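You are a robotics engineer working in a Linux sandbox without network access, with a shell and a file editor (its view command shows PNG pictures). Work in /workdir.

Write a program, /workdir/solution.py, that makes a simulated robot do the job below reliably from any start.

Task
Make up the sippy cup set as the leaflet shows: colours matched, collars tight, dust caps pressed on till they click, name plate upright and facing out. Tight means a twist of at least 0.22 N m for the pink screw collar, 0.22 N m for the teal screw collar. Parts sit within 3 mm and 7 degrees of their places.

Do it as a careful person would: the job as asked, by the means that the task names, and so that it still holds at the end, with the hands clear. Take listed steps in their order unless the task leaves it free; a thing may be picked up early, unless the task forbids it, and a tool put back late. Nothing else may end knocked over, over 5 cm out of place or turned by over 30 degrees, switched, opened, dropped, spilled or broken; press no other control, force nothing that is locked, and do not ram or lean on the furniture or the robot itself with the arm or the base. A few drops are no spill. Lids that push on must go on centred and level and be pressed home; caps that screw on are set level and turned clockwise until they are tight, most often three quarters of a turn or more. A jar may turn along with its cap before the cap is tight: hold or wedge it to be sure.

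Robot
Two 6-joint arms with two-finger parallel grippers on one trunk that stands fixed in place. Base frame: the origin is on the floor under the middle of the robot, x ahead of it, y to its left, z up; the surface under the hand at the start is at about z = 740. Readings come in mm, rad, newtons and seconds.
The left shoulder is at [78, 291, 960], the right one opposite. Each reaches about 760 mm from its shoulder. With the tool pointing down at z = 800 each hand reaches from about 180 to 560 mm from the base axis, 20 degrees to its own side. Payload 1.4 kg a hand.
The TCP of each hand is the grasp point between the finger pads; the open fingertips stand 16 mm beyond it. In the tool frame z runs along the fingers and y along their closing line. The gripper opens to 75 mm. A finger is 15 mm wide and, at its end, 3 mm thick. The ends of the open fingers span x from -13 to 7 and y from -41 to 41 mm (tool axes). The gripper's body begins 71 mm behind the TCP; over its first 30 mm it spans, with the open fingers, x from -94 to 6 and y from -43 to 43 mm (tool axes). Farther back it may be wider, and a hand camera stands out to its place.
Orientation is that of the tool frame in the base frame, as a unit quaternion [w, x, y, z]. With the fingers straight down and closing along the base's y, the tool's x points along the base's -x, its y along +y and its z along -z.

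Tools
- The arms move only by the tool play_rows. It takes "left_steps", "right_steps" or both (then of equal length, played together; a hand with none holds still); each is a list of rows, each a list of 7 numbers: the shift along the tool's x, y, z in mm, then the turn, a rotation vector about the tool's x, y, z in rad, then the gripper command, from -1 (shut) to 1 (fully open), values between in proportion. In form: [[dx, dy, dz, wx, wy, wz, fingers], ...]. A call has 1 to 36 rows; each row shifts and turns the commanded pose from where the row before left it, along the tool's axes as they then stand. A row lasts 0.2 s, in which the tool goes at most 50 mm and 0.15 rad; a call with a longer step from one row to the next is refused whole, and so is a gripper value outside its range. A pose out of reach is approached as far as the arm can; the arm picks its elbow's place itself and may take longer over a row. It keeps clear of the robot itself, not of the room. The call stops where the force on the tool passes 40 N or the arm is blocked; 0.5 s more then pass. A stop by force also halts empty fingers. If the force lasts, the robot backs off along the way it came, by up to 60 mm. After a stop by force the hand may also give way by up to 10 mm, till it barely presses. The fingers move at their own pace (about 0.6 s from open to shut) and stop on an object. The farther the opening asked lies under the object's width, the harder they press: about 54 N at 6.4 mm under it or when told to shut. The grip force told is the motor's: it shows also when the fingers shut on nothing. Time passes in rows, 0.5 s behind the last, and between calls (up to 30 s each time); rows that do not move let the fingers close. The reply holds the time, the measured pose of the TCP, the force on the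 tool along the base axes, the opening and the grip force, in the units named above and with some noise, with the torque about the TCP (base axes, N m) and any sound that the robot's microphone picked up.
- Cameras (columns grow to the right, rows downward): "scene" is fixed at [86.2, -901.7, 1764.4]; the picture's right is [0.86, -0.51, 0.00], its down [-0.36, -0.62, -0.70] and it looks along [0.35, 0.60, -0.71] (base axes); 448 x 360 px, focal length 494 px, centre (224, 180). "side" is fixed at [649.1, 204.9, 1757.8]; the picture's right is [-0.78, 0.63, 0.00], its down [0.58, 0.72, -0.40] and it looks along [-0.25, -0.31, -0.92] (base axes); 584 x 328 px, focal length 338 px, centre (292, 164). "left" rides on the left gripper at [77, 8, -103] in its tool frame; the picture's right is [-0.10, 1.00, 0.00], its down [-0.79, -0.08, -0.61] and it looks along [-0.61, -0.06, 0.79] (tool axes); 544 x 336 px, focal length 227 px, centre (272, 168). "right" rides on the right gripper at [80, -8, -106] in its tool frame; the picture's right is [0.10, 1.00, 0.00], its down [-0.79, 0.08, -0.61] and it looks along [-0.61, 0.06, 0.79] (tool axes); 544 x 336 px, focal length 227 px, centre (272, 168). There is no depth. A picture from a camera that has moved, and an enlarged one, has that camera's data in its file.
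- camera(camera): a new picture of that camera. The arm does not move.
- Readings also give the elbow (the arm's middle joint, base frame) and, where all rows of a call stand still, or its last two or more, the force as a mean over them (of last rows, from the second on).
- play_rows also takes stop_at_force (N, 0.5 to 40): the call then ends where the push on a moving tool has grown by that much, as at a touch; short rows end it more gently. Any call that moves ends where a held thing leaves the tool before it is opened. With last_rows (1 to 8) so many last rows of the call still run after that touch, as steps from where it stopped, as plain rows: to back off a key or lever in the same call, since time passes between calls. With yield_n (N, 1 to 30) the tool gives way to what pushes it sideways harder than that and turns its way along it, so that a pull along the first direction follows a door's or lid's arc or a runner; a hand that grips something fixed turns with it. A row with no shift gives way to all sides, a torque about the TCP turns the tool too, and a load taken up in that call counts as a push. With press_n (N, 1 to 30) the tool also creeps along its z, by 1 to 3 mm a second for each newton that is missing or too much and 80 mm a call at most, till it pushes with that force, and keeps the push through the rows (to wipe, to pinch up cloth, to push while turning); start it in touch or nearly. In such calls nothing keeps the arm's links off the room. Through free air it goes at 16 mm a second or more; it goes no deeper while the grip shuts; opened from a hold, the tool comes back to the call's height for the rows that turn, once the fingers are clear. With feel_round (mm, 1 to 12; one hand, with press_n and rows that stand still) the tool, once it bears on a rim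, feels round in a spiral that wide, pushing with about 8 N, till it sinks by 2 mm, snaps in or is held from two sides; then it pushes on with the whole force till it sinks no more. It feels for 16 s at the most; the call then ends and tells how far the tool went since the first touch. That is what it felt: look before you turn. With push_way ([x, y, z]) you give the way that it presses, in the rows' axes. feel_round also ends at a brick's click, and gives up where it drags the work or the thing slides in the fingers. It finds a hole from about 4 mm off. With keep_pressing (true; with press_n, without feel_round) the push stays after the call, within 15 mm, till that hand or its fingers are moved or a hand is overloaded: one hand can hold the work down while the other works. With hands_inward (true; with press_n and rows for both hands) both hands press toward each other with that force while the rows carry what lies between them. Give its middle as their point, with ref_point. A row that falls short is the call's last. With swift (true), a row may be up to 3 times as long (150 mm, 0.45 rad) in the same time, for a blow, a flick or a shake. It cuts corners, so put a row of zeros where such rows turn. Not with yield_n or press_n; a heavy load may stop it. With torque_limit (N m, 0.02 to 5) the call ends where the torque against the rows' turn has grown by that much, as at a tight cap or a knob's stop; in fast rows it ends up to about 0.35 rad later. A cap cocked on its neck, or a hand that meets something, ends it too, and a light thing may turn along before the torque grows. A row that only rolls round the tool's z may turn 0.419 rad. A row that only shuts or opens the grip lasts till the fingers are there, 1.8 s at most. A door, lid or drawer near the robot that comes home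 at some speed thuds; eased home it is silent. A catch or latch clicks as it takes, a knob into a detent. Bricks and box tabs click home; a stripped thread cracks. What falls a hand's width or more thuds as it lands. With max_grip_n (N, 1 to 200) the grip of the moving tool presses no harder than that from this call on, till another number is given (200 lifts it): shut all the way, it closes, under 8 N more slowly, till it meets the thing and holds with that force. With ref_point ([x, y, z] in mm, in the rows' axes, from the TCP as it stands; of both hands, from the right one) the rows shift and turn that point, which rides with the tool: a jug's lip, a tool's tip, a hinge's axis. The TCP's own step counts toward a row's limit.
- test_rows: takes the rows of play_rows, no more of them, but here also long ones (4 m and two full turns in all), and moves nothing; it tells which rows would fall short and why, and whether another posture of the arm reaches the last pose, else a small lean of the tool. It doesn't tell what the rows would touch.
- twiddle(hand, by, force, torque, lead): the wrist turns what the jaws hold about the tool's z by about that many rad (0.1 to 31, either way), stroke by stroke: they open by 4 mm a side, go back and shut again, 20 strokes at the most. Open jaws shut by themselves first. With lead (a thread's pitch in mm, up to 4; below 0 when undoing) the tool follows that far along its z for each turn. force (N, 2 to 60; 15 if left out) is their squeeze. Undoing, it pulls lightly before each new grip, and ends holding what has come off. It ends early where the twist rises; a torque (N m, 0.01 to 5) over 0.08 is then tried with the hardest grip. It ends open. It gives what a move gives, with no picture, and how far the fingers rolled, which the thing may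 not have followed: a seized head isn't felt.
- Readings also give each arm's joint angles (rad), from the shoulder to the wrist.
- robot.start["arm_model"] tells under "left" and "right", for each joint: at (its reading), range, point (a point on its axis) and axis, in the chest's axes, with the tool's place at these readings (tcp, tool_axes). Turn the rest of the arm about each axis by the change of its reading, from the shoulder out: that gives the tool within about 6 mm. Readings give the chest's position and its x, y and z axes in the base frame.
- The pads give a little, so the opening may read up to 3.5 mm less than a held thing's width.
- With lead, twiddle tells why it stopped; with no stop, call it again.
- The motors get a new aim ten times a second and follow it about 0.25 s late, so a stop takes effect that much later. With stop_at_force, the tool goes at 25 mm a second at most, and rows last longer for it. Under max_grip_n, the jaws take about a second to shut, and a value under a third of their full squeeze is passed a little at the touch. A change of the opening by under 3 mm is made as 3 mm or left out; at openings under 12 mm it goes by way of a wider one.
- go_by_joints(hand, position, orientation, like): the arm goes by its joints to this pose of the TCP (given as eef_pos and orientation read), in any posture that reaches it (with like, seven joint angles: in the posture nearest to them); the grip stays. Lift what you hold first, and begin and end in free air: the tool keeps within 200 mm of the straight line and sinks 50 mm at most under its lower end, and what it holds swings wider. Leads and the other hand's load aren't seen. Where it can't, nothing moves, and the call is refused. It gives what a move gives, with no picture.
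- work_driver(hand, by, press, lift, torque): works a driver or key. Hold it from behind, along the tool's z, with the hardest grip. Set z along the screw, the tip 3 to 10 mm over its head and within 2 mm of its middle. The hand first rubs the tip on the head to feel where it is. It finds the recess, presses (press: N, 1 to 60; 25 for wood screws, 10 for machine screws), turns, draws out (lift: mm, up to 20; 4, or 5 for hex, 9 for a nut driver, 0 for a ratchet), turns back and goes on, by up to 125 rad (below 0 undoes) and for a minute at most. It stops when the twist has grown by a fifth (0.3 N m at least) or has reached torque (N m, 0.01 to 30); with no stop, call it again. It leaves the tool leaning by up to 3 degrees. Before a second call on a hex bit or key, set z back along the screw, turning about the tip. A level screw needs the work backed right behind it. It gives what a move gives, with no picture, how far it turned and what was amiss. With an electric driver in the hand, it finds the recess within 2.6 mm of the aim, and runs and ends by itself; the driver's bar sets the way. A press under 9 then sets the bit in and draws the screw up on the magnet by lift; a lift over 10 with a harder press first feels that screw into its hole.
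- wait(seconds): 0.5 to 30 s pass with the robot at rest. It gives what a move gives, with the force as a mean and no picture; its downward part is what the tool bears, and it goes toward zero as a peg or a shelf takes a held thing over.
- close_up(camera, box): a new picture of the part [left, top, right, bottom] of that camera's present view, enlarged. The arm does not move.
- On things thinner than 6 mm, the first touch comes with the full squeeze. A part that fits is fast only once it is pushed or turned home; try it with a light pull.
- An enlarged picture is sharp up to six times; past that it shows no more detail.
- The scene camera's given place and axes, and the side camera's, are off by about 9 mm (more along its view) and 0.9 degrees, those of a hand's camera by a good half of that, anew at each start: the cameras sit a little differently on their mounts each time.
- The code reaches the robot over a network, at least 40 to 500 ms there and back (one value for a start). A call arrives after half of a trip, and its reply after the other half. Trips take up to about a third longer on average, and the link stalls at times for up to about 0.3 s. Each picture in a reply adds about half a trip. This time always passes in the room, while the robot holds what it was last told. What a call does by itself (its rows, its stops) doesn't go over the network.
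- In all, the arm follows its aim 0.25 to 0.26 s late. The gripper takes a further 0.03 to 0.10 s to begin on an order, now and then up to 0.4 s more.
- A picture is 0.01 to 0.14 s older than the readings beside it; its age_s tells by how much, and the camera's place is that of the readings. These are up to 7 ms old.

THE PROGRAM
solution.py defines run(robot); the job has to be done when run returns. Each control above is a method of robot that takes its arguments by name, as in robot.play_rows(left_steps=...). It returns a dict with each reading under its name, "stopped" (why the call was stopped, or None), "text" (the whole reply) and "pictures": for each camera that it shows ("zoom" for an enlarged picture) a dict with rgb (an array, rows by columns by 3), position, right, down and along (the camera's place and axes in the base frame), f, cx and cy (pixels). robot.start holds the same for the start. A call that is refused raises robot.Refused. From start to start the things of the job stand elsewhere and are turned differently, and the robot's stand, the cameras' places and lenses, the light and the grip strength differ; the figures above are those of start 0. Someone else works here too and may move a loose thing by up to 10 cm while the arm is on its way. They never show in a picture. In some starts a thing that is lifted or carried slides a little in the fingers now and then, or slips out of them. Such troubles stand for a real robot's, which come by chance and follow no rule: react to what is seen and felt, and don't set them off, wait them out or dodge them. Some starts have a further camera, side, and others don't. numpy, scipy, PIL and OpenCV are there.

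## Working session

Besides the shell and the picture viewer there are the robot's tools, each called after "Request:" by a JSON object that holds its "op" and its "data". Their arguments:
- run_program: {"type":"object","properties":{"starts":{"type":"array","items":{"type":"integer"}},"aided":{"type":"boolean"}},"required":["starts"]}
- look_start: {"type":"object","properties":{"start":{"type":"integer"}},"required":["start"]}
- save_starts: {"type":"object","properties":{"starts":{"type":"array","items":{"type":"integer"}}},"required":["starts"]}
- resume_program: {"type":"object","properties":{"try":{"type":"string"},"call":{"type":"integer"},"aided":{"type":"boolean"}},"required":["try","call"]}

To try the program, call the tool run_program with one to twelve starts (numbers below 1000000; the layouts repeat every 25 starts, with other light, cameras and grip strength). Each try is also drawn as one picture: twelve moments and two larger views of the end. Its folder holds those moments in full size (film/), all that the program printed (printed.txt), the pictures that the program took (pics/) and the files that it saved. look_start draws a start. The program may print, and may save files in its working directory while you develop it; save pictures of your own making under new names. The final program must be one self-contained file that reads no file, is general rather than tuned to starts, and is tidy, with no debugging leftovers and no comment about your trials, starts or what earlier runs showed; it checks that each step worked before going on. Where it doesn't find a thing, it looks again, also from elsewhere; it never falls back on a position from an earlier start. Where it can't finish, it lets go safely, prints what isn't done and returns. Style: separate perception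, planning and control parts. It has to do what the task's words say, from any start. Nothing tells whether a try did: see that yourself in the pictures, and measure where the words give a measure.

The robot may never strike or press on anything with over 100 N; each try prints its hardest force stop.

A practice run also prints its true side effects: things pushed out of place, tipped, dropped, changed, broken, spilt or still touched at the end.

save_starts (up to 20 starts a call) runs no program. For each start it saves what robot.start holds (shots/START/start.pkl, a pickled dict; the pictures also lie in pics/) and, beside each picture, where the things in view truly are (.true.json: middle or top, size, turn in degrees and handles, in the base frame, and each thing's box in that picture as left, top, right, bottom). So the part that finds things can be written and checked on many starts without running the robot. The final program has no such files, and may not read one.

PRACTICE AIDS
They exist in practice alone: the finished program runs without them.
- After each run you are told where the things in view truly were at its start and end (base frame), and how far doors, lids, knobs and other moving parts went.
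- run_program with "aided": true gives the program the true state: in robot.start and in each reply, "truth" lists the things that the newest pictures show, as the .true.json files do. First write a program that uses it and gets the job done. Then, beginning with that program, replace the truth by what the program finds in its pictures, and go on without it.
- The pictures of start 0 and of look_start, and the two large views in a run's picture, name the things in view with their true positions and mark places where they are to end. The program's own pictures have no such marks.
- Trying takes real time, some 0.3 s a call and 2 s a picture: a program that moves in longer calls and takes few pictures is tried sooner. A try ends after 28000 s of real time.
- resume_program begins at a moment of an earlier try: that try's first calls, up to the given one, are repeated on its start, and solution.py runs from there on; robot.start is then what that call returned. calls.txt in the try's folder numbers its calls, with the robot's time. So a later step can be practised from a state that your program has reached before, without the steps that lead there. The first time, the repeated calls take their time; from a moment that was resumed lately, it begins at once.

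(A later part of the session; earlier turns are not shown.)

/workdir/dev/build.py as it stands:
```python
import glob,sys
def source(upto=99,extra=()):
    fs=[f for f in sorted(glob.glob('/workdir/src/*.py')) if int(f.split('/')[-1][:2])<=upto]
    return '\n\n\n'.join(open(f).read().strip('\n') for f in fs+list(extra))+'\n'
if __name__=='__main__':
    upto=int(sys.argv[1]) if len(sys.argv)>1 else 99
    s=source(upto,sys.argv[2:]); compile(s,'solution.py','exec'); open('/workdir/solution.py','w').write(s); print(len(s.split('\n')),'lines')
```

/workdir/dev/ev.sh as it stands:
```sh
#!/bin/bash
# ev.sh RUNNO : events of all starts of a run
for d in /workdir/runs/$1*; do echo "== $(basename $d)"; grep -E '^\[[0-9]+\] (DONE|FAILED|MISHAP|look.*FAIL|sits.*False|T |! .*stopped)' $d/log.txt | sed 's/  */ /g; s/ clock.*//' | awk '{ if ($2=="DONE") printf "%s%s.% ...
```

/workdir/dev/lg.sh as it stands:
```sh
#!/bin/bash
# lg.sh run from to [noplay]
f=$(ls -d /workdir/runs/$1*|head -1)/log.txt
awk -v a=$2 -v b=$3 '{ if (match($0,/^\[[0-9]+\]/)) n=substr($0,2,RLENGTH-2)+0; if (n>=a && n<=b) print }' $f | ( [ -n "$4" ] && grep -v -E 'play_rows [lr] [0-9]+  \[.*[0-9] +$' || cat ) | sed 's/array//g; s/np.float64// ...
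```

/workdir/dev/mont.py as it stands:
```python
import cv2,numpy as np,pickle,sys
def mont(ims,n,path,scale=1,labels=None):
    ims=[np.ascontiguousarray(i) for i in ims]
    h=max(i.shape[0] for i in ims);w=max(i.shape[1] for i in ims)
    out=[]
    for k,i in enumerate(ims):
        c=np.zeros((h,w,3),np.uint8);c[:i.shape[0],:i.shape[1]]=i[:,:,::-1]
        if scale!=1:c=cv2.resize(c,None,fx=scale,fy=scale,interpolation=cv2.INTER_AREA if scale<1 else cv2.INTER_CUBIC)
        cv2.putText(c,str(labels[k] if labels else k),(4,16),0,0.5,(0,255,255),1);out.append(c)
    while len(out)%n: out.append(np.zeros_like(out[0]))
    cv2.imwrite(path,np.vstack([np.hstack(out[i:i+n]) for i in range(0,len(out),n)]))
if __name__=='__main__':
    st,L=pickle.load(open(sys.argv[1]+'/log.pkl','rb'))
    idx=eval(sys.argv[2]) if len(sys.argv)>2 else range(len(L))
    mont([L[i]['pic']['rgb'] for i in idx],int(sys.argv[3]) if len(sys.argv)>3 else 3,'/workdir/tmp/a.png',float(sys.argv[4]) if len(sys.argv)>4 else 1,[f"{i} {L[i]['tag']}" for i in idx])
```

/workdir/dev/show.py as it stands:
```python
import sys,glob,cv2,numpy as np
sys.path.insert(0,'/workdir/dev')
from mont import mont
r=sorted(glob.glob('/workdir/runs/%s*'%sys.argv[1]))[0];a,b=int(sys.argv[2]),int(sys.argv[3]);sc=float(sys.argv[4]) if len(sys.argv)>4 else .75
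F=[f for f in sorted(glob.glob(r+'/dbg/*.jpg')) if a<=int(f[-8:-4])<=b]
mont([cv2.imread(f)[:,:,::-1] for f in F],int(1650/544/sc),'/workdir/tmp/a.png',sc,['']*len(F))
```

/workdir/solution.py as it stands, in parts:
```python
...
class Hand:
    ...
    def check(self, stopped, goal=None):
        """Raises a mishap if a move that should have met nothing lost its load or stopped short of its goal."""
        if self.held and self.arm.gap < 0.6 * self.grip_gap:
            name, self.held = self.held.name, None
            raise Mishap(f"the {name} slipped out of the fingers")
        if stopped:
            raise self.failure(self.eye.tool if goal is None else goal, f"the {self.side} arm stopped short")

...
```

Request:
{"op": "run_program", "data": {"starts": [138,140,141,142,143,144,145,146,147,148,149,151]}}

```text
start 138: the program ran to its end; ended at 1866 s after 1432 calls; force stops 0; side effects: none; picture: runs/026_start138/film.png
truly, at the start (base frame, mm): bamboo gift stand middle [486.0, -315.0, 762.0], turned -90.0 degrees; pink sippy cup middle [476.0, -116.0, 804.0], turned 82.0 degrees; pink handle ring middle [358.0, 252.0, 770.0], turned 163.0 degrees; drinking spout middle [591.0, 213.0, 758.0], turned -155.0 degrees; teal sippy cup middle [466.0, -24.0, 804.0], turned -107.0 degrees; teal handle ring middle [373.0, 39.0, 779.0], turned -90.0 degrees; drinking spout middle [502.0, 265.0, 764.0], turned -84.0 degrees; name plate middle [365.0, -385.0, 772.0], turned -90.0 degrees; pink screw collar middle [373.0, -80.0, 759.0], turned 90.0 degrees; pink dust cap middle [471.0, 85.0, 766.0], turned 171.0 degrees; teal screw collar middle [383.0, -175.0, 759.0], turned 91.0 degrees; teal dust cap middle [385.0, -278.0,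 766.0], turned -48.0 degrees; wooden block middle [373.0, 39.0, 776.0], turned -90.0 degrees; wooden block middle [373.0, 187.0, 776.0], turned -90.0 degrees; black kit board middle [435.0, -115.0, 751.0], turned -90.0 degrees
truly, at the end (base frame, mm): bamboo gift stand middle [492.0, -313.0, 762.0], turned -90.0 degrees; pink sippy cup middle [499.0, -245.0, 816.0], turned 70.0 degrees; pink handle ring middle [499.0, -245.0, 829.0], turned 88.0 degrees; drinking spout middle [499.0, -245.0, 883.0], turned 149.0 degrees; teal sippy cup middle [499.0, -382.0, 816.0], turned 73.0 degrees; teal handle ring middle [499.0, -382.0, 829.0], turned 89.0 degrees; name plate middle [451.0, -314.0, 784.0], turned -91.0 degrees; pink screw collar middle [499.0, -245.0, 871.0], turned -118.0 degrees; pink dust cap middle [499.0, -245.0, 894.0], turned -110.0 degrees; teal screw collar middle [499.0, -382.0, 871.0], turned 103.0 degrees; teal dust cap middle [499.0, -382.0, 894.0], turned -58.0 degrees; wooden block middle [374.0, 187.0, 776.0], turned -90.0 degrees
Taking stock: the pink ring lies differently.
Taking stock: the pink ring lies differently.
Taking stock: the pink ring lies differently.
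Taking stock: the pink ring lies differently.
Taking stock: the pink ring lies differently.
The sippy cup set is made up.

start 140: the program ran to its end; ended at 1374 s after 1016 calls; force stops 0; side effects: none; picture: runs/026_start140/film.png
truly, at the start (base frame, mm): bamboo gift stand middle [436.0, -365.0, 762.0], turned -90.0 degrees; pink sippy cup middle [490.0, -173.0, 804.0], turned -25.0 degrees; pink handle ring middle [270.0, 151.0, 758.0], turned -122.0 degrees; drinking spout middle [529.0, 47.0, 758.0], turned -54.0 degrees; teal sippy cup middle [443.0, -75.0, 804.0], turned -90.0 degrees; teal handle ring middle [323.0, -11.0, 779.0], turned -90.0 degrees; drinking spout middle [419.0, 151.0, 767.0], turned 171.0 degrees; name plate middle [315.0, -435.0, 772.0], turned -90.0 degrees; pink screw collar middle [383.0, -162.0, 759.0], turned -71.0 degrees; pink dust cap middle [404.0, 15.0, 766.0], turned 87.0 degrees; teal screw collar middle [301.0, -223.0, 759.0], turned -171.0 degrees; teal dust cap middle [265.0, -476.0, 764.0], turned 7.0 degrees; black kit board middle [385.0, -165.0, 751.0], turned -90.0 degrees; wooden block middle [323.0, 137.0, 776.0], turned -90.0 degrees; wooden block middle [323.0, -11.0, 776.0], turned -90.0 degrees; sippy cup leaflet middle [719.0, -222.0, 873.0], turned -94.0 degrees
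truly, at the end (base frame, mm): bamboo gift stand middle [439.0, -364.0, 762.0], turned -90.0 degrees; pink sippy cup middle [447.0, -296.0, 816.0], turned -39.0 degrees; pink handle ring middle [447.0, -295.0, 829.0], turned 88.0 degrees; drinking spout middle [447.0, -296.0, 883.0], turned -79.0 degrees; teal sippy cup middle [447.0, -432.0, 816.0], turned -130.0 degrees; teal handle ring middle [447.0, -432.0, 829.0], turned -93.0 degrees; drinking spout middle [446.0, -432.0, 883.0], turned 123.0 degrees; name plate middle [399.0, -364.0, 784.0], turned -90.0 degrees; pink screw collar middle [447.0, -296.0, 871.0], turned 82.0 degrees; pink dust cap middle [447.0, -296.0, 894.0], turned 33.0 degrees; teal screw collar middle [447.0, -432.0, 871.0], turned -30.0 degrees; teal dust cap middle [447.0, -432.0, 894.0], turned 1.0 degrees; wooden block middle [323.0, 137.0, 776.0], turned -90.0 degrees; black kit board middle [386.0, -165.0, 751.0], turned -90.0 degrees; towel basket middle [585.0, 440.0, 775.0], turned -90.0 degrees; dishtowel middle [612.0, 427.0, 765.0], its own corners [[616.0, 556.0, 745.0], [543.0, 418.0, 747.0], [672.0, 311.0, 745.0], [676.0, 440.0, 761.0]], 22% lying open
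Taking stock: no hand can bring the plate to its place.
The sippy cup set is made up.

start 141: the program ran to its end; ended at 1694 s after 1117 calls; force stops 0; side effects: none; picture: runs/026_start141/film.png
truly, at the start (base frame, mm): bamboo gift stand middle [536.0, -365.0, 762.0], turned -90.0 degrees; pink sippy cup middle [543.0, -165.0, 804.0], turned -90.0 degrees; pink handle ring middle [419.0, 231.0, 770.0], turned 61.0 degrees; drinking spout middle [588.0, 190.0, 767.0], turned 85.0 degrees; teal sippy cup middle [561.0, -75.0, 804.0], turned -24.0 degrees; teal handle ring middle [423.0, -11.0, 779.0], turned -90.0 degrees; drinking spout middle [570.0, 96.0, 767.0], turned -176.0 degrees; name plate middle [415.0, -435.0, 772.0], turned -90.0 degrees; pink screw collar middle [423.0, -130.0, 759.0], turned 90.0 degrees; pink dust cap middle [592.0, 17.0, 766.0], turned -12.0 degrees; teal screw collar middle [402.0, -207.0, 759.0], turned 4.0 degrees; teal dust cap middle [349.0, -470.0, 757.0], turned -58.0 degrees; black kit board middle [485.0, -165.0, 751.0], turned -90.0 degrees; wooden block middle [423.0, 137.0, 776.0], turned -90.0 degrees; wooden block middle [423.0, -11.0, 776.0], turned -90.0 degrees
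truly, at the end (base frame, mm): bamboo gift stand middle [544.0, -364.0, 762.0], turned -90.0 degrees; pink sippy cup middle [552.0, -296.0, 816.0], turned -135.0 degrees; pink handle ring middle [552.0, -296.0, 829.0], turned -89.0 degrees; drinking spout middle [552.0, -296.0, 883.0], turned -9.0 degrees; teal sippy cup middle [551.0, -432.0, 816.0], turned -25.0 degrees; teal handle ring middle [550.0, -432.0, 829.0], turned -90.0 degrees; drinking spout middle [550.0, -432.0, 883.0], turned 176.0 degrees; name plate middle [502.0, -363.0, 784.0], turned -90.0 degrees; pink screw collar middle [552.0, -296.0, 871.0], turned -145.0 degrees; pink dust cap middle [552.0, -296.0, 894.0], turned 9.0 degrees; teal screw collar middle [551.0, -432.0, 871.0], turned 157.0 degrees; teal dust cap middle [551.0, -432.0, 894.0], turned -51.0 degrees; wooden block middle [424.0, 137.0, 776.0], turned -90.0 degrees; black kit board middle [487.0, -165.0, 751.0], turned -90.0 degrees
The sippy cup set is made up.

start 142: the program ran to its end; ended at 2205 s after 1743 calls; force stops 0; side effects: none; picture: runs/026_start142/film.png
truly, at the start (base frame, mm): bamboo gift stand middle [536.0, -365.0, 762.0], turned -90.0 degrees; pink sippy cup middle [543.0, -165.0, 804.0], turned -90.0 degrees; pink handle ring middle [414.0, 214.0, 766.0], turned -178.0 degrees; drinking spout middle [643.0, 140.0, 758.0], turned -20.0 degrees; teal sippy cup middle [569.0, -76.0, 804.0], turned -11.0 degrees; teal handle ring middle [423.0, -11.0, 779.0], turned -90.0 degrees; drinking spout middle [526.0, 151.0, 767.0], turned -119.0 degrees; name plate middle [415.0, -435.0, 772.0], turned -90.0 degrees; pink screw collar middle [386.0, -116.0, 759.0], turned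 -99.0 degrees; pink dust cap middle [499.0, 10.0, 766.0], turned -38.0 degrees; teal screw collar middle [391.0, -219.0, 759.0], turned 60.0 degrees; teal dust cap middle [350.0, -367.0, 761.0], turned -13.0 degrees; wooden block middle [423.0, -11.0, 776.0], turned -90.0 degrees; wooden block middle [423.0, 137.0, 776.0], turned -90.0 degrees; black kit board middle [485.0, -165.0, 751.0], turned -90.0 degrees
truly, at the end (base frame, mm): bamboo gift stand middle [544.0, -365.0, 762.0], turned -90.0 degrees; pink sippy cup middle [552.0, -296.0, 816.0], turned -144.0 degrees; pink handle ring middle [552.0, -296.0, 829.0], turned 91.0 degrees; drinking spout middle [552.0, -296.0, 883.0], turned -121.0 degrees; teal sippy cup middle [552.0, -433.0, 816.0], turned -17.0 degrees; teal handle ring middle [553.0, -432.0, 829.0], turned -90.0 degrees; drinking spout middle [552.0, -433.0, 883.0], turned -142.0 degrees; name plate middle [504.0, -364.0, 784.0], turned -90.0 degrees; pink screw collar middle [552.0, -296.0, 871.0], turned 0.0 degrees; pink dust cap middle [552.0, -296.0, 894.0], turned -69.0 degrees; teal screw collar middle [552.0, -433.0, 871.0], turned -171.0 degrees; teal dust cap middle [552.0, -433.0, 894.0], turned -11.0 degrees; wooden block middle [424.0, 137.0, 776.0], turned -90.0 degrees; black kit board middle [487.0, -165.0, 751.0], turned -90.0 degrees
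Taking stock: the plate will not go home.
Taking stock: the plate will not go home.
Taking stock: the plate will not go home.
The sippy cup set is made up.

start 143: the program ran to its end; ended at 1576 s after 965 calls; force stops 0; side effects: none; picture: runs/026_start143/film.png
truly, at the start (base frame, mm): bamboo gift stand middle [486.0, -415.0, 762.0], turned -90.0 degrees; pink sippy cup middle [493.0, -215.0, 804.0], turned -90.0 degrees; pink handle ring middle [325.0, 159.0, 766.0], turned -123.0 degrees; drinking spout middle [441.0, 168.0, 763.0], turned -76.0 degrees; teal sippy cup middle [493.0, -125.0, 804.0], turned -90.0 degrees; teal handle ring middle [373.0, -61.0, 779.0], turned -90.0 degrees; drinking spout middle [562.0, 160.0, 762.0], turned -48.0 degrees; name plate middle [365.0, -485.0, 772.0], turned -90.0 degrees; pink screw collar middle [373.0, -180.0, 759.0], turned 90.0 degrees; pink dust cap middle [487.0, -22.0, 766.0], turned -133.0 degrees; teal screw collar middle [373.0, -270.0, 759.0], turned 90.0 degrees; teal dust cap middle [333.0, -373.0, 766.0], turned 139.0 degrees; wooden block middle [373.0, 87.0, 776.0], turned -90.0 degrees; wooden block middle [373.0, -61.0, 776.0], turned -90.0 degrees; black kit board middle [435.0, -215.0, 751.0], turned -90.0 degrees
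truly, at the end (base frame, mm): bamboo gift stand middle [491.0, -415.0, 762.0], turned -90.0 degrees; pink sippy cup middle [499.0, -346.0, 816.0], turned -119.0 degrees; pink handle ring middle [501.0, -347.0, 829.0], turned 91.0 degrees; drinking spout middle [499.0, -482.0, 883.0], turned -151.0 degrees; teal sippy cup middle [499.0, -483.0, 816.0], turned -141.0 degrees; teal handle ring middle [499.0, -482.0, 829.0], turned -92.0 degrees; drinking spout middle [499.0, -346.0, 883.0], turned -163.0 degrees; name plate middle [451.0, -415.0, 784.0], turned -90.0 degrees; pink screw collar middle [499.0, -346.0, 871.0], turned -113.0 degrees; pink dust cap middle [499.0, -346.0, 894.0], turned -144.0 degrees; teal screw collar middle [499.0, -483.0, 871.0], turned -149.0 degrees; teal dust cap middle [499.0, -483.0, 894.0], turned 137.0 degrees; black kit board middle [436.0, -215.0, 751.0], turned -90.0 degrees; wooden block middle [374.0, 87.0, 776.0], turned -90.0 degrees; wooden block middle [374.0, -61.0, 776.0], turned -90.0 degrees
The sippy cup set is made up.

start 144: the program ran to its end; ended at 2068 s after 1281 calls; force stops 0; side effects: none; picture: runs/026_start144/film.png
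truly, at the start (base frame, mm): bamboo gift stand middle [536.0, -215.0, 762.0], turned -90.0 degrees; pink sippy cup middle [543.0, -15.0, 804.0], turned -90.0 degrees; pink handle ring middle [351.0, 345.0, 770.0], turned 8.0 degrees; drinking spout middle [642.0, 301.0, 758.0], turned 42.0 degrees; teal sippy cup middle [529.0, 74.0, 804.0], turned 90.0 degrees; teal handle ring middle [423.0, 139.0, 779.0], turned -90.0 degrees; drinking spout middle [493.0, 396.0, 758.0], turned -167.0 degrees; name plate middle [415.0, -285.0, 772.0], turned -90.0 degrees; pink screw collar middle [423.0, 20.0, 759.0], turned 90.0 degrees; pink dust cap middle [609.0, 135.0, 763.0], turned -10.0 degrees; teal screw collar middle [422.0, -55.0, 759.0], turned 83.0 degrees; teal dust cap middle [357.0, -152.0, 762.0], turned -72.0 degrees; wooden block middle [423.0, 139.0, 776.0], turned -90.0 degrees; wooden block middle [423.0, 287.0, 776.0], turned -90.0 degrees; black kit board middle [485.0, -15.0, 751.0], turned -90.0 degrees
truly, at the end (base frame, mm): bamboo gift stand middle [544.0, -213.0, 762.0], turned -90.0 degrees; pink sippy cup middle [552.0, -145.0, 816.0], turned -94.0 degrees; pink handle ring middle [553.0, -144.0, 829.0], turned -90.0 degrees; drinking spout middle [552.0, -281.0, 883.0], turned -41.0 degrees; teal sippy cup middle [551.0, -281.0, 816.0], turned 96.0 degrees; teal handle ring middle [550.0, -281.0, 829.0], turned -91.0 degrees; drinking spout middle [553.0, -145.0, 883.0], turned 163.0 degrees; name plate middle [504.0, -214.0, 784.0], turned -90.0 degrees; pink screw collar middle [552.0, -145.0, 871.0], turned -109.0 degrees; pink dust cap middle [552.0, -145.0, 894.0], turned -40.0 degrees; teal screw collar middle [551.0, -281.0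, 871.0], turned -127.0 degrees; teal dust cap middle [552.0, -281.0, 895.0], turned -58.0 degrees; wooden block middle [424.0, 287.0, 776.0], turned -90.0 degrees; wooden block middle [424.0, 139.0, 776.0], turned -90.0 degrees
Taking stock: the teal cap cannot be set down as it is held.
The sippy cup set is made up.

start 145: the program ran to its end; ended at 2055 s after 1463 calls; force stops 0; side effects: none; picture: runs/026_start145/film.png
truly, at the start (base frame, mm): bamboo gift stand middle [536.0, -265.0, 762.0], turned -90.0 degrees; pink sippy cup middle [559.0, -95.0, 804.0], turned 90.0 degrees; pink handle ring middle [409.0, 332.0, 770.0], turned -54.0 degrees; drinking spout middle [571.0, 279.0, 767.0], turned 53.0 degrees; teal sippy cup middle [571.0, 20.0, 804.0], turned 137.0 degrees; teal handle ring middle [423.0, 89.0, 779.0], turned -90.0 degrees; drinking spout middle [587.0, 193.0, 767.0], turned 143.0 degrees; name plate middle [415.0, -335.0, 772.0], turned -90.0 degrees; pink screw collar middle [452.0, -40.0, 759.0], turned -178.0 degrees; pink dust cap middle [510.0, 125.0, 766.0], turned -5.0 degrees; teal screw collar middle [423.0, -120.0, 759.0], turned 90.0 degrees; teal dust cap middle [357.0, -414.0, 762.0], turned 152.0 degrees; wooden block middle [423.0, 89.0, 776.0], turned -90.0 degrees; wooden block middle [423.0, 237.0, 776.0], turned -90.0 degrees; black kit board middle [485.0, -65.0, 751.0], turned -90.0 degrees
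truly, at the end (base frame, mm): bamboo gift stand middle [543.0, -263.0, 762.0], turned -90.0 degrees; pink sippy cup middle [551.0, -195.0, 816.0], turned -50.0 degrees; pink handle ring middle [551.0, -195.0, 829.0], turned 89.0 degrees; drinking spout middle [551.0, -331.0, 883.0], turned -150.0 degrees; teal sippy cup middle [550.0, -331.0, 816.0], turned -7.0 degrees; teal handle ring middle [551.0, -330.0, 829.0], turned 90.0 degrees; drinking spout middle [551.0, -195.0, 883.0], turned -28.0 degrees; name plate middle [502.0, -264.0, 784.0], turned -90.0 degrees; pink screw collar middle [551.0, -195.0, 871.0], turned -159.0 degrees; pink dust cap middle [551.0, -195.0, 894.0], turned -3.0 degrees; teal screw collar middle [550.0, -331.0, 871.0], turned 84.0 degrees; teal dust cap middle [550.0, -331.0, 894.0], turned -180.0 degrees; wooden block middle [424.0, 237.0, 776.0], turned -90.0 degrees; wooden block middle [425.0, 89.0, 776.0], turned -90.0 degrees
Taking stock: something has been moved.
The sippy cup set is made up.

start 146: the program ran to its end; ended at 1781 s after 1166 calls; force stops 0; side effects: none; picture: runs/026_start146/film.png
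truly, at the start (base frame, mm): bamboo gift stand middle [536.0, -165.0, 762.0], turned -90.0 degrees; pink sippy cup middle [510.0, 37.0, 804.0], turned -1.0 degrees; pink handle ring middle [384.0, 400.0, 766.0], turned -164.0 degrees; drinking spout middle [530.0, 307.0, 767.0], turned 92.0 degrees; teal sippy cup middle [585.0, 126.0, 804.0], turned 13.0 degrees; teal handle ring middle [423.0, 189.0, 779.0], turned -90.0 degrees; drinking spout middle [608.0, 292.0, 763.0], turned 111.0 degrees; name plate middle [415.0, -235.0, 772.0], turned -90.0 degrees; pink screw collar middle [423.0, 70.0, 759.0], turned 90.0 degrees; pink dust cap middle [503.0, 235.0, 766.0], turned 16.0 degrees; teal screw collar middle [423.0, -20.0, 759.0], turned 90.0 degrees; teal dust cap middle [368.0, -130.0, 765.0], turned 142.0 degrees; wooden block middle [423.0, 189.0, 776.0], turned -90.0 degrees; wooden block middle [423.0, 337.0, 776.0], turned -90.0 degrees; black kit board middle [485.0, 35.0, 751.0], turned -90.0 degrees; yellow t-shirt middle [671.0, -531.0, 778.0], its own corners (two of the hem, then the upper outer ends) [[575.0, -563.0, 747.0], [667.0, -566.0, 745.0], [740.0, -603.0, 748.0], [637.0, -435.0, 745.0]], the middle of its top edge [766.0, -490.0, 755.0], 23% lying open
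truly, at the end (base frame, mm): bamboo gift stand middle [543.0, -159.0, 762.0], turned -91.0 degrees; pink sippy cup middle [551.0, -91.0, 816.0], turned -157.0 degrees; pink handle ring middle [551.0, -91.0, 829.0], turned -88.0 degrees; drinking spout middle [550.0, -226.0, 883.0], turned 16.0 degrees; teal sippy cup middle [550.0, -226.0, 816.0], turned -42.0 degrees; teal handle ring middle [550.0, -227.0, 829.0], turned -91.0 degrees; drinking spout middle [551.0, -92.0, 883.0], turned -78.0 degrees; name plate middle [502.0, -159.0, 784.0], turned -91.0 degrees; pink screw collar middle [551.0, -91.0, 871.0], turned 75.0 degrees; pink dust cap middle [551.0, -91.0, 894.0], turned 18.0 degrees; teal screw collar middle [550.0, -226.0, 871.0], turned -146.0 degrees; teal dust cap middle [550.0, -226.0, 894.0], turned 13.0 degrees; wooden block middle [424.0, 338.0, 776.0], turned -90.0 degrees; wooden block middle [424.0, 190.0, 776.0], turned -90.0 degrees
The sippy cup set is made up.

start 147: the program ran to its end; ended at 1778 s after 1135 calls; force stops 0; side effects: none; picture: runs/026_start147/film.png
truly, at the start (base frame, mm): bamboo gift stand middle [486.0, -365.0, 762.0], turned -90.0 degrees; pink sippy cup middle [470.0, -171.0, 804.0], turned 111.0 degrees; pink handle ring middle [488.0, 197.0, 770.0], turned -29.0 degrees; drinking spout middle [585.0, 67.0, 758.0], turned 140.0 degrees; teal sippy cup middle [532.0, -82.0, 804.0], turned 160.0 degrees; teal handle ring middle [373.0, -11.0, 779.0], turned -90.0 degrees; drinking spout middle [493.0, 89.0, 767.0], turned -90.0 degrees; name plate middle [365.0, -435.0, 772.0], turned -90.0 degrees; pink screw collar middle [369.0, -140.0, 759.0], turned 74.0 degrees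; pink dust cap middle [490.0, 26.0, 766.0], turned -169.0 degrees; teal screw collar middle [373.0, -220.0, 759.0], turned 90.0 degrees; teal dust cap middle [373.0, -305.0, 766.0], turned 90.0 degrees; black kit board middle [435.0, -165.0, 751.0], turned -90.0 degrees; wooden block middle [373.0, -11.0, 776.0], turned -90.0 degrees; wooden block middle [373.0, 137.0, 776.0], turned -90.0 degrees; towel basket middle [635.0, 440.0, 775.0], turned -90.0 degrees
truly, at the end (base frame, mm): bamboo gift stand middle [495.0, -365.0, 762.0], turned -91.0 degrees; pink sippy cup middle [504.0, -296.0, 816.0], turned -102.0 degrees; pink handle ring middle [503.0, -297.0, 829.0], turned 92.0 degrees; drinking spout middle [502.0, -434.0, 883.0], turned 128.0 degrees; teal sippy cup middle [502.0, -434.0, 816.0], turned 126.0 degrees; teal handle ring middle [502.0, -433.0, 829.0], turned -91.0 degrees; drinking spout middle [504.0, -296.0, 883.0], turned 33.0 degrees; name plate middle [454.0, -364.0, 784.0], turned -91.0 degrees; pink screw collar middle [504.0, -296.0, 871.0], turned 24.0 degrees; pink dust cap middle [504.0, -296.0, 894.0], turned 161.0 degrees; teal screw collar middle [502.0, -434.0, 871.0], turned -108.0 degrees; teal dust cap middle [502.0, -434.0, 894.0], turned 82.0 degrees; wooden block middle [374.0, 137.0, 776.0], turned -90.0 degrees; black kit board middle [437.0, -165.0, 751.0], turned -90.0 degrees
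Taking stock: the pink spout is not where it should be.
Taking stock: the teal ring lies differently.
The sippy cup set is made up.

start 148: the program ran to its end; ended at 1505 s after 1161 calls; force stops 1, the hardest at 41 N; side effects: none; picture: runs/026_start148/film.png
truly, at the start (base frame, mm): bamboo gift stand middle [486.0, -415.0, 762.0], turned -90.0 degrees; pink sippy cup middle [450.0, -207.0, 804.0], turned -68.0 degrees; pink handle ring middle [338.0, 175.0, 770.0], turned 109.0 degrees; drinking spout middle [481.0, 133.0, 767.0], turned 104.0 degrees; teal sippy cup middle [493.0, -125.0, 804.0], turned -90.0 degrees; teal handle ring middle [373.0, -61.0, 779.0], turned -90.0 degrees; drinking spout middle [556.0, 192.0, 758.0], turned -9.0 degrees; name plate middle [365.0, -485.0, 772.0], turned -90.0 degrees; pink screw collar middle [357.0, -193.0, 759.0], turned 3.0 degrees; pink dust cap middle [493.0, -40.0, 766.0], turned 90.0 degrees; teal screw collar middle [359.0, -284.0, 759.0], turned 80.0 degrees; teal dust cap middle [300.0, -384.0, 761.0], turned -173.0 degrees; wooden block middle [373.0, 87.0, 776.0], turned -90.0 degrees; black kit board middle [435.0, -215.0, 751.0], turned -90.0 degrees; wooden block middle [373.0, -61.0, 776.0], turned -90.0 degrees; sippy cup leaflet middle [750.0, -237.0, 873.0], turned -70.0 degrees
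truly, at the end (base frame, mm): bamboo gift stand middle [491.0, -415.0, 762.0], turned -90.0 degrees; pink sippy cup middle [499.0, -347.0, 816.0], turned -85.0 degrees; pink handle ring middle [498.0, -348.0, 829.0], turned 91.0 degrees; drinking spout middle [499.0, -483.0, 883.0], turned 61.0 degrees; teal sippy cup middle [499.0, -483.0, 816.0], turned -95.0 degrees; teal handle ring middle [500.0, -482.0, 829.0], turned -89.0 degrees; drinking spout middle [498.0, -347.0, 883.0], turned -171.0 degrees; name plate middle [449.0, -415.0, 784.0], turned -90.0 degrees; pink screw collar middle [499.0, -347.0, 871.0], turned -160.0 degrees; pink dust cap middle [499.0, -347.0, 894.0], turned 45.0 degrees; teal screw collar middle [499.0, -483.0, 871.0], turned -137.0 degrees; teal dust cap middle [499.0, -483.0, 894.0], turned 71.0 degrees; black kit board middle [436.0, -215.0, 751.0], turned -90.0 degrees; wooden block middle [374.0, 87.0, 776.0], turned -90.0 degrees
Taking stock: the pink spout is not where it should be.
Taking stock: the left arm stopped short.
Taking stock: the pink spout is not where it should be.
Taking stock: the pink collar is not where it should be.
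The sippy cup set is made up.

start 149: the program ran to its end; ended at 1940 s after 1416 calls; force stops 0; side effects: none; picture: runs/026_start149/film.png
truly, at the start (base frame, mm): bamboo gift stand middle [536.0, -215.0, 762.0], turned -90.0 degrees; pink sippy cup middle [517.0, -27.0, 804.0], turned 135.0 degrees; pink handle ring middle [422.0, 361.0, 770.0], turned -147.0 degrees; drinking spout middle [531.0, 336.0, 767.0], turned 50.0 degrees; teal sippy cup middle [509.0, 73.0, 804.0], turned -158.0 degrees; teal handle ring middle [423.0, 139.0, 779.0], turned -90.0 degrees; drinking spout middle [628.0, 292.0, 758.0], turned 33.0 degrees; name plate middle [415.0, -285.0, 772.0], turned -90.0 degrees; pink screw collar middle [420.0, 30.0, 759.0], turned 13.0 degrees; pink dust cap middle [543.0, 160.0, 766.0], turned 90.0 degrees; teal screw collar middle [416.0, -62.0, 759.0], turned -92.0 degrees; teal dust cap middle [390.0, -184.0, 766.0], turned 161.0 degrees; black kit board middle [485.0, -15.0, 751.0], turned -90.0 degrees; wooden block middle [423.0, 139.0, 776.0], turned -90.0 degrees; wooden block middle [423.0, 287.0, 776.0], turned -90.0 degrees
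truly, at the end (base frame, mm): bamboo gift stand middle [544.0, -212.0, 762.0], turned -91.0 degrees; pink sippy cup middle [551.0, -145.0, 816.0], turned 97.0 degrees; pink handle ring middle [551.0, -145.0, 829.0], turned 89.0 degrees; drinking spout middle [551.0, -145.0, 883.0], turned -2.0 degrees; teal sippy cup middle [551.0, -280.0, 816.0], turned 27.0 degrees; teal handle ring middle [550.0, -281.0, 829.0], turned 90.0 degrees; drinking spout middle [551.0, -281.0, 883.0], turned 141.0 degrees; name plate middle [502.0, -213.0, 784.0], turned -91.0 degrees; pink screw collar middle [551.0, -145.0, 871.0], turned 127.0 degrees; pink dust cap middle [551.0, -145.0, 894.0], turned 152.0 degrees; teal screw collar middle [551.0, -280.0, 871.0], turned -124.0 degrees; teal dust cap middle [551.0, -280.0, 894.0], turned 137.0 degrees; wooden block middle [424.0, 287.0, 776.0], turned -90.0 degrees; wooden block middle [424.0, 139.0, 776.0], turned -90.0 degrees
Taking stock: something has been moved.
Taking stock: something has been moved.
Taking stock: the pink ring is not where it should be.
Taking stock: something has been moved.
The sippy cup set is made up.

start 151: the program ran to its end; ended at 1830 s after 1249 calls; force stops 0; side effects: none; picture: runs/026_start151/film.png
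truly, at the start (base frame, mm): bamboo gift stand middle [536.0, -265.0, 762.0], turned -90.0 degrees; pink sippy cup middle [543.0, -65.0, 804.0], turned -90.0 degrees; pink handle ring middle [407.0, 269.0, 761.0], turned 15.0 degrees; drinking spout middle [606.0, 311.0, 763.0], turned 58.0 degrees; teal sippy cup middle [543.0, 25.0, 804.0], turned -90.0 degrees; teal handle ring middle [423.0, 89.0, 779.0], turned -90.0 degrees; drinking spout middle [637.0, 176.0, 758.0], turned 133.0 degrees; name plate middle [415.0, -335.0, 772.0], turned -90.0 degrees; pink screw collar middle [445.0, -40.0, 759.0], turned -60.0 degrees; pink dust cap middle [543.0, 110.0, 766.0], turned 90.0 degrees; teal screw collar middle [389.0, -139.0, 759.0], turned 31.0 degrees; teal dust cap middle [350.0, -303.0, 761.0], turned 154.0 degrees; wooden block middle [423.0, 89.0, 776.0], turned -90.0 degrees; wooden block middle [423.0, 237.0, 776.0], turned -90.0 degrees; black kit board middle [485.0, -65.0, 751.0], turned -90.0 degrees
truly, at the end (base frame, mm): bamboo gift stand middle [543.0, -263.0, 762.0], turned -90.0 degrees; pink sippy cup middle [552.0, -195.0, 816.0], turned -106.0 degrees; pink handle ring middle [551.0, -195.0, 829.0], turned 90.0 degrees; drinking spout middle [551.0, -195.0, 883.0], turned 17.0 degrees; teal sippy cup middle [550.0, -331.0, 816.0], turned -109.0 degrees; teal handle ring middle [550.0, -331.0, 829.0], turned -89.0 degrees; drinking spout middle [550.0, -331.0, 883.0], turned 42.0 degrees; name plate middle [503.0, -264.0, 784.0], turned -90.0 degrees; pink screw collar middle [552.0, -195.0, 871.0], turned 82.0 degrees; pink dust cap middle [552.0, -195.0, 894.0], turned 99.0 degrees; teal screw collar middle [550.0, -331.0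, 871.0], turned 168.0 degrees; teal dust cap middle [550.0, -331.0, 894.0], turned 140.0 degrees; wooden block middle [424.0, 237.0, 776.0], turned -90.0 degrees; wooden block middle [424.0, 89.0, 776.0], turned -90.0 degrees
The sippy cup set is made up.
```

View /workdir/runs/026_start147/film.png

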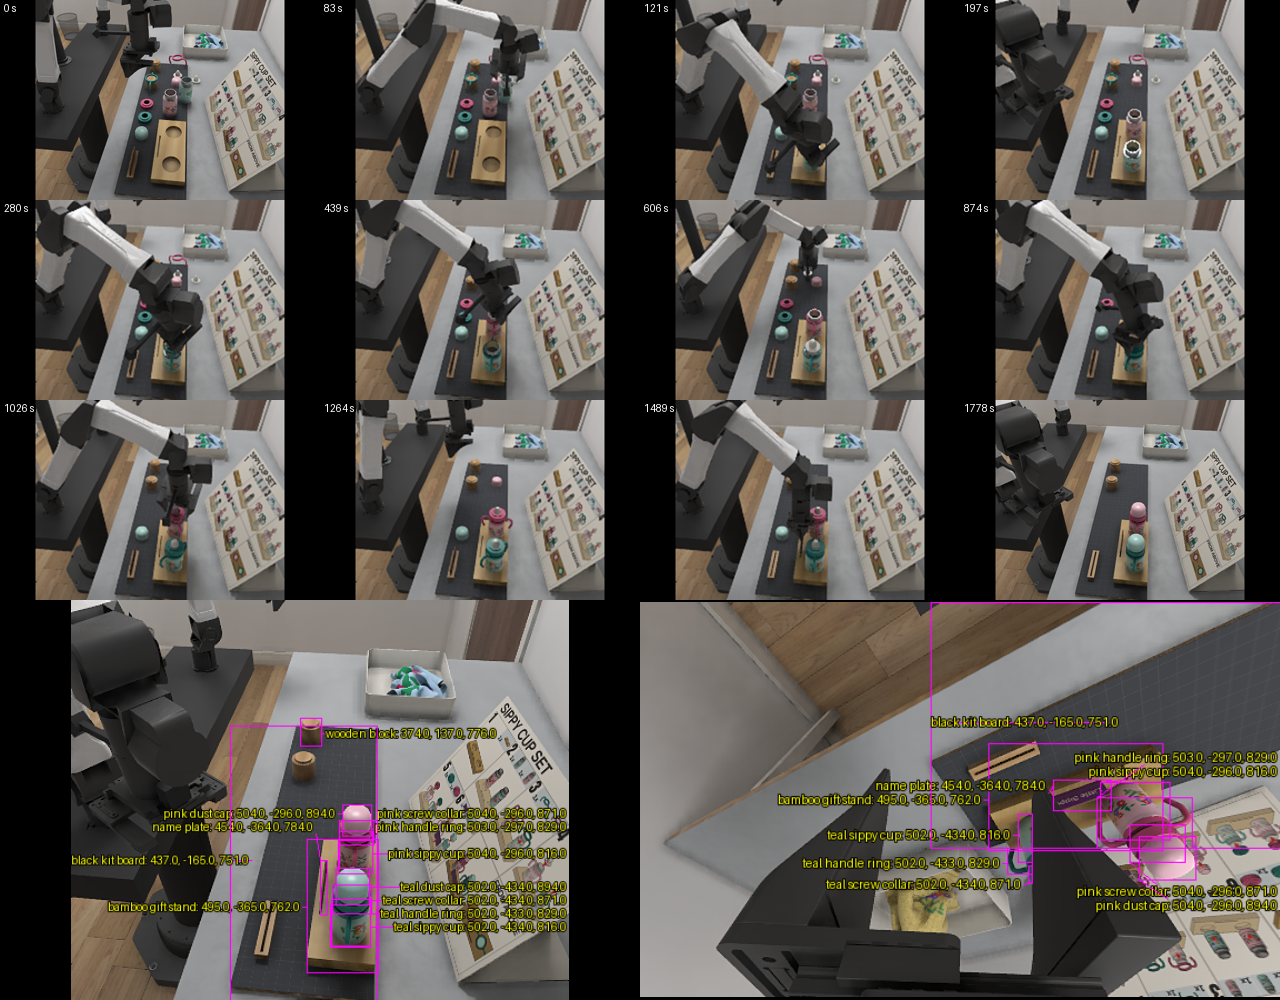

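```bash
cd /workdir
cp -r src tmp/src_v6; python3 dev/build.py 99; cp solution.py tmp/final_v6.py; W=120 dev/ev.sh 026 | grep -v "^ *\[[0-9]*\] T \|^\[[0-9]*\]" | head -120
```

```text
2503 lines
== 026_start138
   [43] MISHAP(no) strayed block 2
   [895] MISHAP the pink ring lies differently
   [896] FAILED square_ring pink
   [982] sits plate False [ 1.1 -6.7 12.4 -7. -0.8 -0.6]
   [1062] sits teal cap False [ 5.3 2.8 1.8 0.4 -0.3 0. ]
   [1079] sits teal cap False [1.8 1.1 4.9 0.1 0.1 0. ]
   [1233] MISHAP the pink ring lies differently
   [1234] FAILED square_ring pink
   [1286] MISHAP the pink ring lies differently
   [1323] MISHAP the pink ring lies differently
   [1324] FAILED square_ring pink
   [1359] MISHAP the pink ring lies differently
== 026_start140
   [821] sits plate False [ 0.9 -1.9 6.7 -1.9 0.6 -0.1]
   [856] sits plate False [-7.5 0.7 -1.3 0.5 18.5 1.8]
   [856] sits plate False [-7.5 0.7 -1.3 0.5 18.5 1.8]
   [856] MISHAP no hand can bring the plate to its place
   [856] FAILED plate
== 026_start141
   [888] sits plate False [ 1.5 -1.2 13. -5.9 -0.7 -0.2]
== 026_start142
   [171] sits teal ring False [ 3.7 1.8 0.3 2.8 -4.6 -0.6]
   [930] sits plate False [ 1.3 -4.5 9.2 -1.7 -1.3 0.2]
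   [939] MISHAP(no) strayed teal cap
   [953] sits plate False [-1.1 -3.9 0.7 -0.6 0.1 -0.8]
   [985] sits plate False [ 1.2 -5.7 12.5 -7. -0.6 -0.7]
   [986] MISHAP the plate will not go home
   [1035] FAILED plate
   [1063] MISHAP(no) board slid [ 3.6 -0.6 0. 0. 0. -0.3]
   [1118] sits plate False [ 1.7 3.6 11.5 6.9 -1.2 0.3]
   [1135] sits plate False [-0.9 2.3 -2.8 1.4 0.7 0.6]
   [1181] sits plate False [-0.3 -2.5 4.2 -0.4 0.5 -0.1]
   [1182] MISHAP the plate will not go home
   [1232] MISHAP(no) board slid [-3.4 0.1 0. 0. 0. 0.3]
   [1246] MISHAP(no) board slid [ 3.3 -0. 0. 0. 0. -0.2]
   [1304] sits plate False [ 0.8 4.6 12.1 6.9 -0.5 0.3]
   [1353] sits plate False [1.6 0.4 4.8 1.4 0.4 0. ]
   [1384] sits plate False [ 2.6 4.3 11.4 6.6 -1. 0.2]
   [1385] MISHAP the plate will not go home
   [1439] FAILED plate
   [1525] sits plate False [ 1.5 -4.4 13.9 -7.1 -0.8 -0.3]
   [1608] sits teal cap False [ 0.3 1. 3.6 -0. -0. -0.1]
== 026_start143
   [198] sits pink ring False [-3.2 0.7 19.1 2. 6.4 -0.6]
   [847] sits teal cap False [ 3. 0.5 4. 1.4 -3. -0.4]
== 026_start144
   [392] sits teal spout False [-0.9 -2.6 3. -7.5 3.5 1.5]
   [1098] MISHAP the teal cap cannot be set down as it is held
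   [1122] FAILED cap_on teal
== 026_start145
   [30] MISHAP(no) strayed pink cup
   [30] MISHAP something has been moved
   [30] FAILED cup teal
   [229] MISHAP(no) board slid [-2.3 -0.7 0. 0. 0. 0.2]
   [1132] sits plate False [ 1.8 5.4 12.7 7.2 -0.4 -0.1]
   [1173] sits plate False [ 1.2 6.1 7.1 2. 0.2 -0.4]
== 026_start146
== 026_start147
   [95] MISHAP(no) strayed block 2
   [174] sits teal ring False [ 4.4 1.9 1.4 2.4 -4.9 -0.7]
   [332] look r FAIL dtool [-1.1 0.6 -0. ] | pink spout 0.03 [0. 0. 0. 0. 0. 0.] [493.4 99.6 749. ]
   [332] MISHAP the pink spout is not where it should be
   [332] FAILED spout pink
   [782] MISHAP the teal ring lies differently
   [783] FAILED square_ring teal
   [796] MISHAP(no) board slid [ 2.4 -0.5 0. 0. 0. 0.2]
   [903] sits plate False [ 1.5 -3.6 12.2 -6.9 -0.3 -0.6]
   [935] sits plate False [ 2. -2.7 13. -6.1 -0.7 0.5]
== 026_start148
   [246] look l FAIL dtool [3.4 2.4 0.3] | pink spout 0.2 [ 1.1 0.8 -2.6 -1.4 1. -0. ] [551.2 199.7 742.4]
   [246] MISHAP the pink spout is not where it should be
   [246] FAILED spout pink
   [284] ! approach the left arm stopped short
   [284] MISHAP the left arm stopped short
   [319] look l FAIL dtool [-4.6 -2. -3.3] | pink spout 0.05 [0. 0. 0. 0. 0. 0.] [558.9 174.2 742.8]
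   [319] MISHAP the pink spout is not where it should be
   [319] FAILED spout pink
   [677] look r FAIL dtool [-1.3 0.6 -0. ] | pink collar 0.06 [0. 0. 0. 0. 0. 0.] [ 351.8 -188.3 749. ]
   [677] MISHAP the pink collar is not where it should be
   [677] FAILED screw_on pink
   [985] sits plate False [ 1.1 -4.1 11.7 -6.9 -0.4 0.8]
== 026_start149
   [29] MISHAP(no) strayed teal ring
   [29] MISHAP something has been moved
   [29] FAILED cup teal
   [58] MISHAP(no) strayed teal collar
   [58] MISHAP(no) strayed pink collar
   [58] MISHAP something has been moved
   [58] FAILED cup pink
   [244] look l FAIL dtool [ 3.4 1.2 -0.7] | pink ring 0.08 [0. 0. 0. 0. 0. 0.] [408.7 354.9 744.6]
   [244] MISHAP the pink ring is not where it should be
   [244] FAILED ring pink
   [564] MISHAP(no) strayed teal cap
   [564] sits teal collar False [ 1.1 1.9 3.4 -0.9 0.2 0. ]
   [590] MISHAP something has been moved
   [590] FAILED screw_on teal
   [1303] sits pink cap False [ 0.7 2.2 4.5 -0.4 -0.3 -0.1]
   [1323] sits pink cap False [-0. 0.6 6.2 -0.9 -0.7 0.1]
== 026_start151
   [173] sits teal ring False [ 8.8 2.7 -1.7 2.3 -6.9 -2.8]
   [458] sits pink spout False [-1.3 4.4 2.6 0. -0.5 0.4]
   [1020] sits plate False [0.9 6.3 5.2 1.7 0.3 0. ]
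```

```bash
cd /workdir; W=215 dev/lg.sh 026_start147 880 962 | sed 's/ gap.*//; s/| stand \([0-9.]*\) \(\[[^]]*\]\)/| st \2/'; python3 dev/show.py 026_start147 888 905 1
```

```text
[880] r 2 [449.5 -355.3 827.4] F [3.6 -0.3 -1.5] M [0.03 0.01 0.09]
[881] r 2 [449.6 -356.2 827.8] F [-0.6 0.1 -2.5] M [0.07 -0.02 0.04]
[882] r 2 [449.5 -356.2 828.5] F [-1.8 0.3 -0.9] M [0.03 -0.05 0.04]
[883] r 2 [450.8 -356.2 829.5] F [-3 0 -0.3] M [0.03 -0.01 0.03]
[884] r 2 [450.6 -356.4 829.8] F [2.2 -0.9 -0.9] M [0.05 0.02 0.07]
[885] r 2 [449.8 -356.8 829.2] F [3.5 -0.5 -0.1] M [0.06 0.0 0.02]
[887] look r dtool [1 0.5 -0.3] | st [0.1 -0.1 0 -0 0 -0 ] [495.3 -354.6 749.1] | held 0.66 [-0.2 0.1 0.2 -0.2 -0 0.1]
[888] r 2 [449.1 -356.7 829 ] F [4.7 0.1 -1.7] M [0.05 0.03 0.01]
[890] look r dtool [-0.3 -0.1 -0.3] | st [0 0 0 -0 0 -0.] [495.3 -354.6 749.1] | held 0.7 [-0 0.1 0.1 -0.1 0 -0.1]
[891] r 27 [450 -357.3 823.2] F [-4.9 -0.2 2.9] M [0.13 -0.06 0.02]
[893] look r dtool [-0.1 0.3 1.3] | st [-0.3 0 0 -0 0 0 ] [495 -354.5 749.1] | held 0.67 [-0.1 -0.2 -0.2 0.1 0.1 0.2]
[894] r 36 [449.5 -356.5 823.2] F [-4.6 0.2 3.6] M [0.19 -0.11 -0.01]
[895] r 14 [449.9 -356.6 823.1] F [-4.5 -0.7 3.8] M [0.18 -0.07 0.03]
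[897] look r dtool [-0 -0.7 -0 ] | st [0 0.1 0 -0 0 0 ] [495.1 -354.4 749.1] | held 0.69 [-0 0.1 -0.3 -0.1 0.2 0 ]
[898] r 36 [448.3 -356.1 822.7] F [6.1 0.3 4.8] M [0.24 -0.07 -0.01]
[899] r 35 [450.6 -355.8 823.4] F [-5.5 0.5 1.7] M [0.06 -0.04 -0.02]
[901] look r dtool [-0 -0.4 -0.2] | st [0.1 0.2 0 -0 0 0.1] [495.2 -354.2 749.1] | held 0.67 [0.1 -0.1 -0.3 0.1 0.2 0.1]
[903] look r dtool [0 -0 -0.] | st [0 -0 0 -0 0 -0.] [495.2 -354.2 749.1] | held 0.67 [0.2 -0 -0.2 0 0.2 -0 ]
[903] sits plate False [1.5 -3.6 12.2 -6.9 -0.3 -0.6]
[904] r 2 [450.7 -355.1 828.4] F [-0.8 -0.6 -1.4] M [0.0 -0.01 -0.03]
[904] > line_up 17.5 0.8
[906] look r dtool [0.1 -0.2 -0.5] | st [0.2 -0.2 0 -0 0 -0.1] [495.4 -354.4 749.1] | held 0.65 [0.6 0 -0.3 -0.1 0.3 -0.1]
[907] r 2 [450.2 -355.4 829.3] F [4.8 0.3 -1.2] M [0.03 -0.03 0.04]
[908] r 2 [449.2 -355.7 829.7] F [6.7 -1 -1.6] M [0.1 0.02 -0.04]
[909] r 2 [448.9 -355.6 829.5] F [3.8 0.4 -1.2] M [0.07 -0.04 -0.04]
[910] r 2 [448.9 -355.6 829.4] F [0.9 0.6 -1.6] M [0.01 0.02 -0.06]
[911] r 2 [449 -355.6 829.4] F [0.9 -0.6 -1.8] M [0.03 0.01 -0.03]
[912] r 2 [449.7 -356.2 829.1] F [-0.3 0.6 0.7] M [0.04 0.03 -0.01]
[914] look r dtool [-0.1 0.7 0 ] | st [-0.1 -0.1 0 -0 0 -0 ] [495.3 -354.5 749.1] | held 0.68 [-0.1 0 0.1 0 0 -0.2]
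[915] r 2 [449.7 -356.2 829.1] F [0 0.5 0.3] M [0.02 0.0 -0.01]
[916] r 2 [449.7 -356.2 829.1] F [0.2 -0.1 0.4] M [0.02 0.03 -0.02]
[917] r 2 [450.3 -357.1 829.6] F [-4.5 -0.4 0.3] M [0.05 0.01 -0.02]
[918] r 2 [449.2 -357.8 829.2] F [3.4 -0.5 -0.2] M [0.0 0.0 0.0]
[919] r 2 [448.9 -357.6 828.9] F [3.3 0.1 -1 ] M [-0.02 0.02 -0.03]
[920] r 2 [449 -357.2 828.9] F [-2.9 -1 -0.8] M [0.01 0.02 0.01]
[922] look r dtool [0.3 0.1 -0.3] | st [0 -0.1 0 -0 0 -0 ] [495.4 -354.6 749.1] | held 0.71 [-0 0.1 0.1 -0.1 0.1 0 ]
[923] r 28 [450.6 -357.4 822.7] F [-4.5 -0.5 5.4] M [0.19 -0.07 -0.03]
[925] look r dtool [-0.3 0.1 1.3] | st [-0.3 0.1 -0 -0 0 -0 ] [495 -354.5 749.1] | held 0.58 [0.2 -0.6 -0.5 0.5 0.3 0.4]
[926] r 36 [450.6 -358.2 822.5] F [-3.6 -0.6 3.8] M [0.12 -0.09 -0.02]
[927] r 14 [451.1 -358.5 822.2] F [-4.3 0.2 4 ] M [0.11 -0.06 -0.02]
[929] look r dtool [0.1 0.4 -0.3] | st [-0 -0.1 0 -0 0 0 ] [495 -354.5 749.2] | held 0.48 [0.2 -0.4 -1 0.3 0.5 0.3]
[930] r 36 [449 -358 822.] F [5 0.3 3.5] M [0.24 -0.06 0.0]
[931] r 34 [451.5 -357.4 822.7] F [-4.7 -0.3 2.1] M [0.04 -0.04 -0.03]
[933] look r dtool [-0.2 -1.1 -1 ] | st [0.2 0.3 0 -0 0 0.1] [495.2 -354.2 749.2] | held 0.45 [1 0 -1.1 -0.1 0.6 0 ]
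[935] look r dtool [0.1 0 0 ] | st [0 -0 0 -0 0 -0.] [495.2 -354.2 749.2] | held 0.46 [0.1 0.3 -0.3 -0.2 0.1 -0.3]
[935] sits plate False [2 -2.7 13 -6.1 -0.7 0.5]
[936] r 2 [452.3 -357.6 829.9] F [5.9 1.1 -1 ] M [-0.01 0.02 0.04]
[936] > line_up 17.5 0.8
[938] look r dtool [0.3 0.1 -0.1] | st [0.2 -0.2 0 -0 0 -0 ] [495.5 -354.5 749.2] | held 0.48 [0.1 -0.9 -0.2 0.4 0.4 1 ]
[939] r 2 [451.2 -357.8 828.9] F [-4.6 -0.9 -0.2] M [0.06 -0.03 -0.02]
[940] r 2 [450.5 -357.6 828.5] F [0.6 -0.1 0.1] M [0.05 0.06 0.0]
[941] r 2 [450.3 -357.8 828.1] F [0.5 -0.4 1.5] M [0.04 0.05 -0.01]
[942] r 2 [450.3 -358 827.3] F [-4.3 -0.8 1.4] M [0.05 0.05 0.02]
[943] r 2 [450.3 -358 827.4] F [-3.3 -1.8 0.2] M [0.08 0.01 0.0]
[944] r 2 [450.6 -357.5 826.9] F [-1.9 0.4 1.5] M [0.05 0.07 0.01]
[946] look r dtool [-0.1 -0.4 0.2] | st [-0.1 0.3 -0 -0 -0 0 ] [495.4 -354.2 749.2] | held 0.57 [-0.7 1.1 0.2 -0.8 -0.2 -1 ]
[947] r 2 [449.7 -357.6 825.2] F [3.3 -0.6 -0.5] M [-0.02 0.05 0.0]
[948] r 2 [450.9 -357.4 826.1] F [1.7 0.8 -0.8] M [-0.01 0.01 -0.02]
[949] r 2 [450.8 -357.4 826.1] F [0.1 -0.5 -0.4] M [-0.06 0.01 0.05]
[950] r 2 [450.7 -356.7 827.2] F [0.9 0 0.9] M [-0.01 -0.01 0.03]
[951] r 2 [450.5 -357.2 826.9] F [-1.4 0.2 0.6] M [-0.01 0.0 -0.02]
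[952] r 2 [450.6 -356.8 827 ] F [0.6 0.5 -0.8] M [-0.01 -0.02 0.02]
[953] r 2 [449.2 -356.4 826.3] F [-2.7 -0.1 -1 ] M [0.03 -0.02 0.0]
[955] look r dtool [-0 0.5 -0.7] | st [0 -0.2 0 -0 0 0 ] [495.4 -354.4 749.2] | held 0.69 [0.2 0.4 0.7 -0.3 -0.2 -0.3]
[956] r 2 [449.5 -357.4 827.5] F [-2.2 1 -1.9] M [0.01 -0.03 0.01]
[958] look r dtool [0.1 0.8 0.3] | st [0.1 -0.3 0 0 0 -0.2] [495.5 -354.7 749.2] | held 0.69 [-0.1 -0.1 0.4 0.1 0 -0 ]
[959] r 29 [449.4 -358.4 819.2] F [-4.7 -0.4 0.2] M [-0.02 -0.04 -0.01]
[961] look r dtool [0.2 -0 -0.1] | st [-0 0.2 -0 0 0 0.1] [495.5 -354.5 749.2] | held 0.68 [-0.3 0.1 0.3 -0.1 -0.1 -0 ]
[962] r 5 [449.4 -351.9 820.3] F [-4.6 -2.3 1.3] M [0.04 -0.02 0.01]
```

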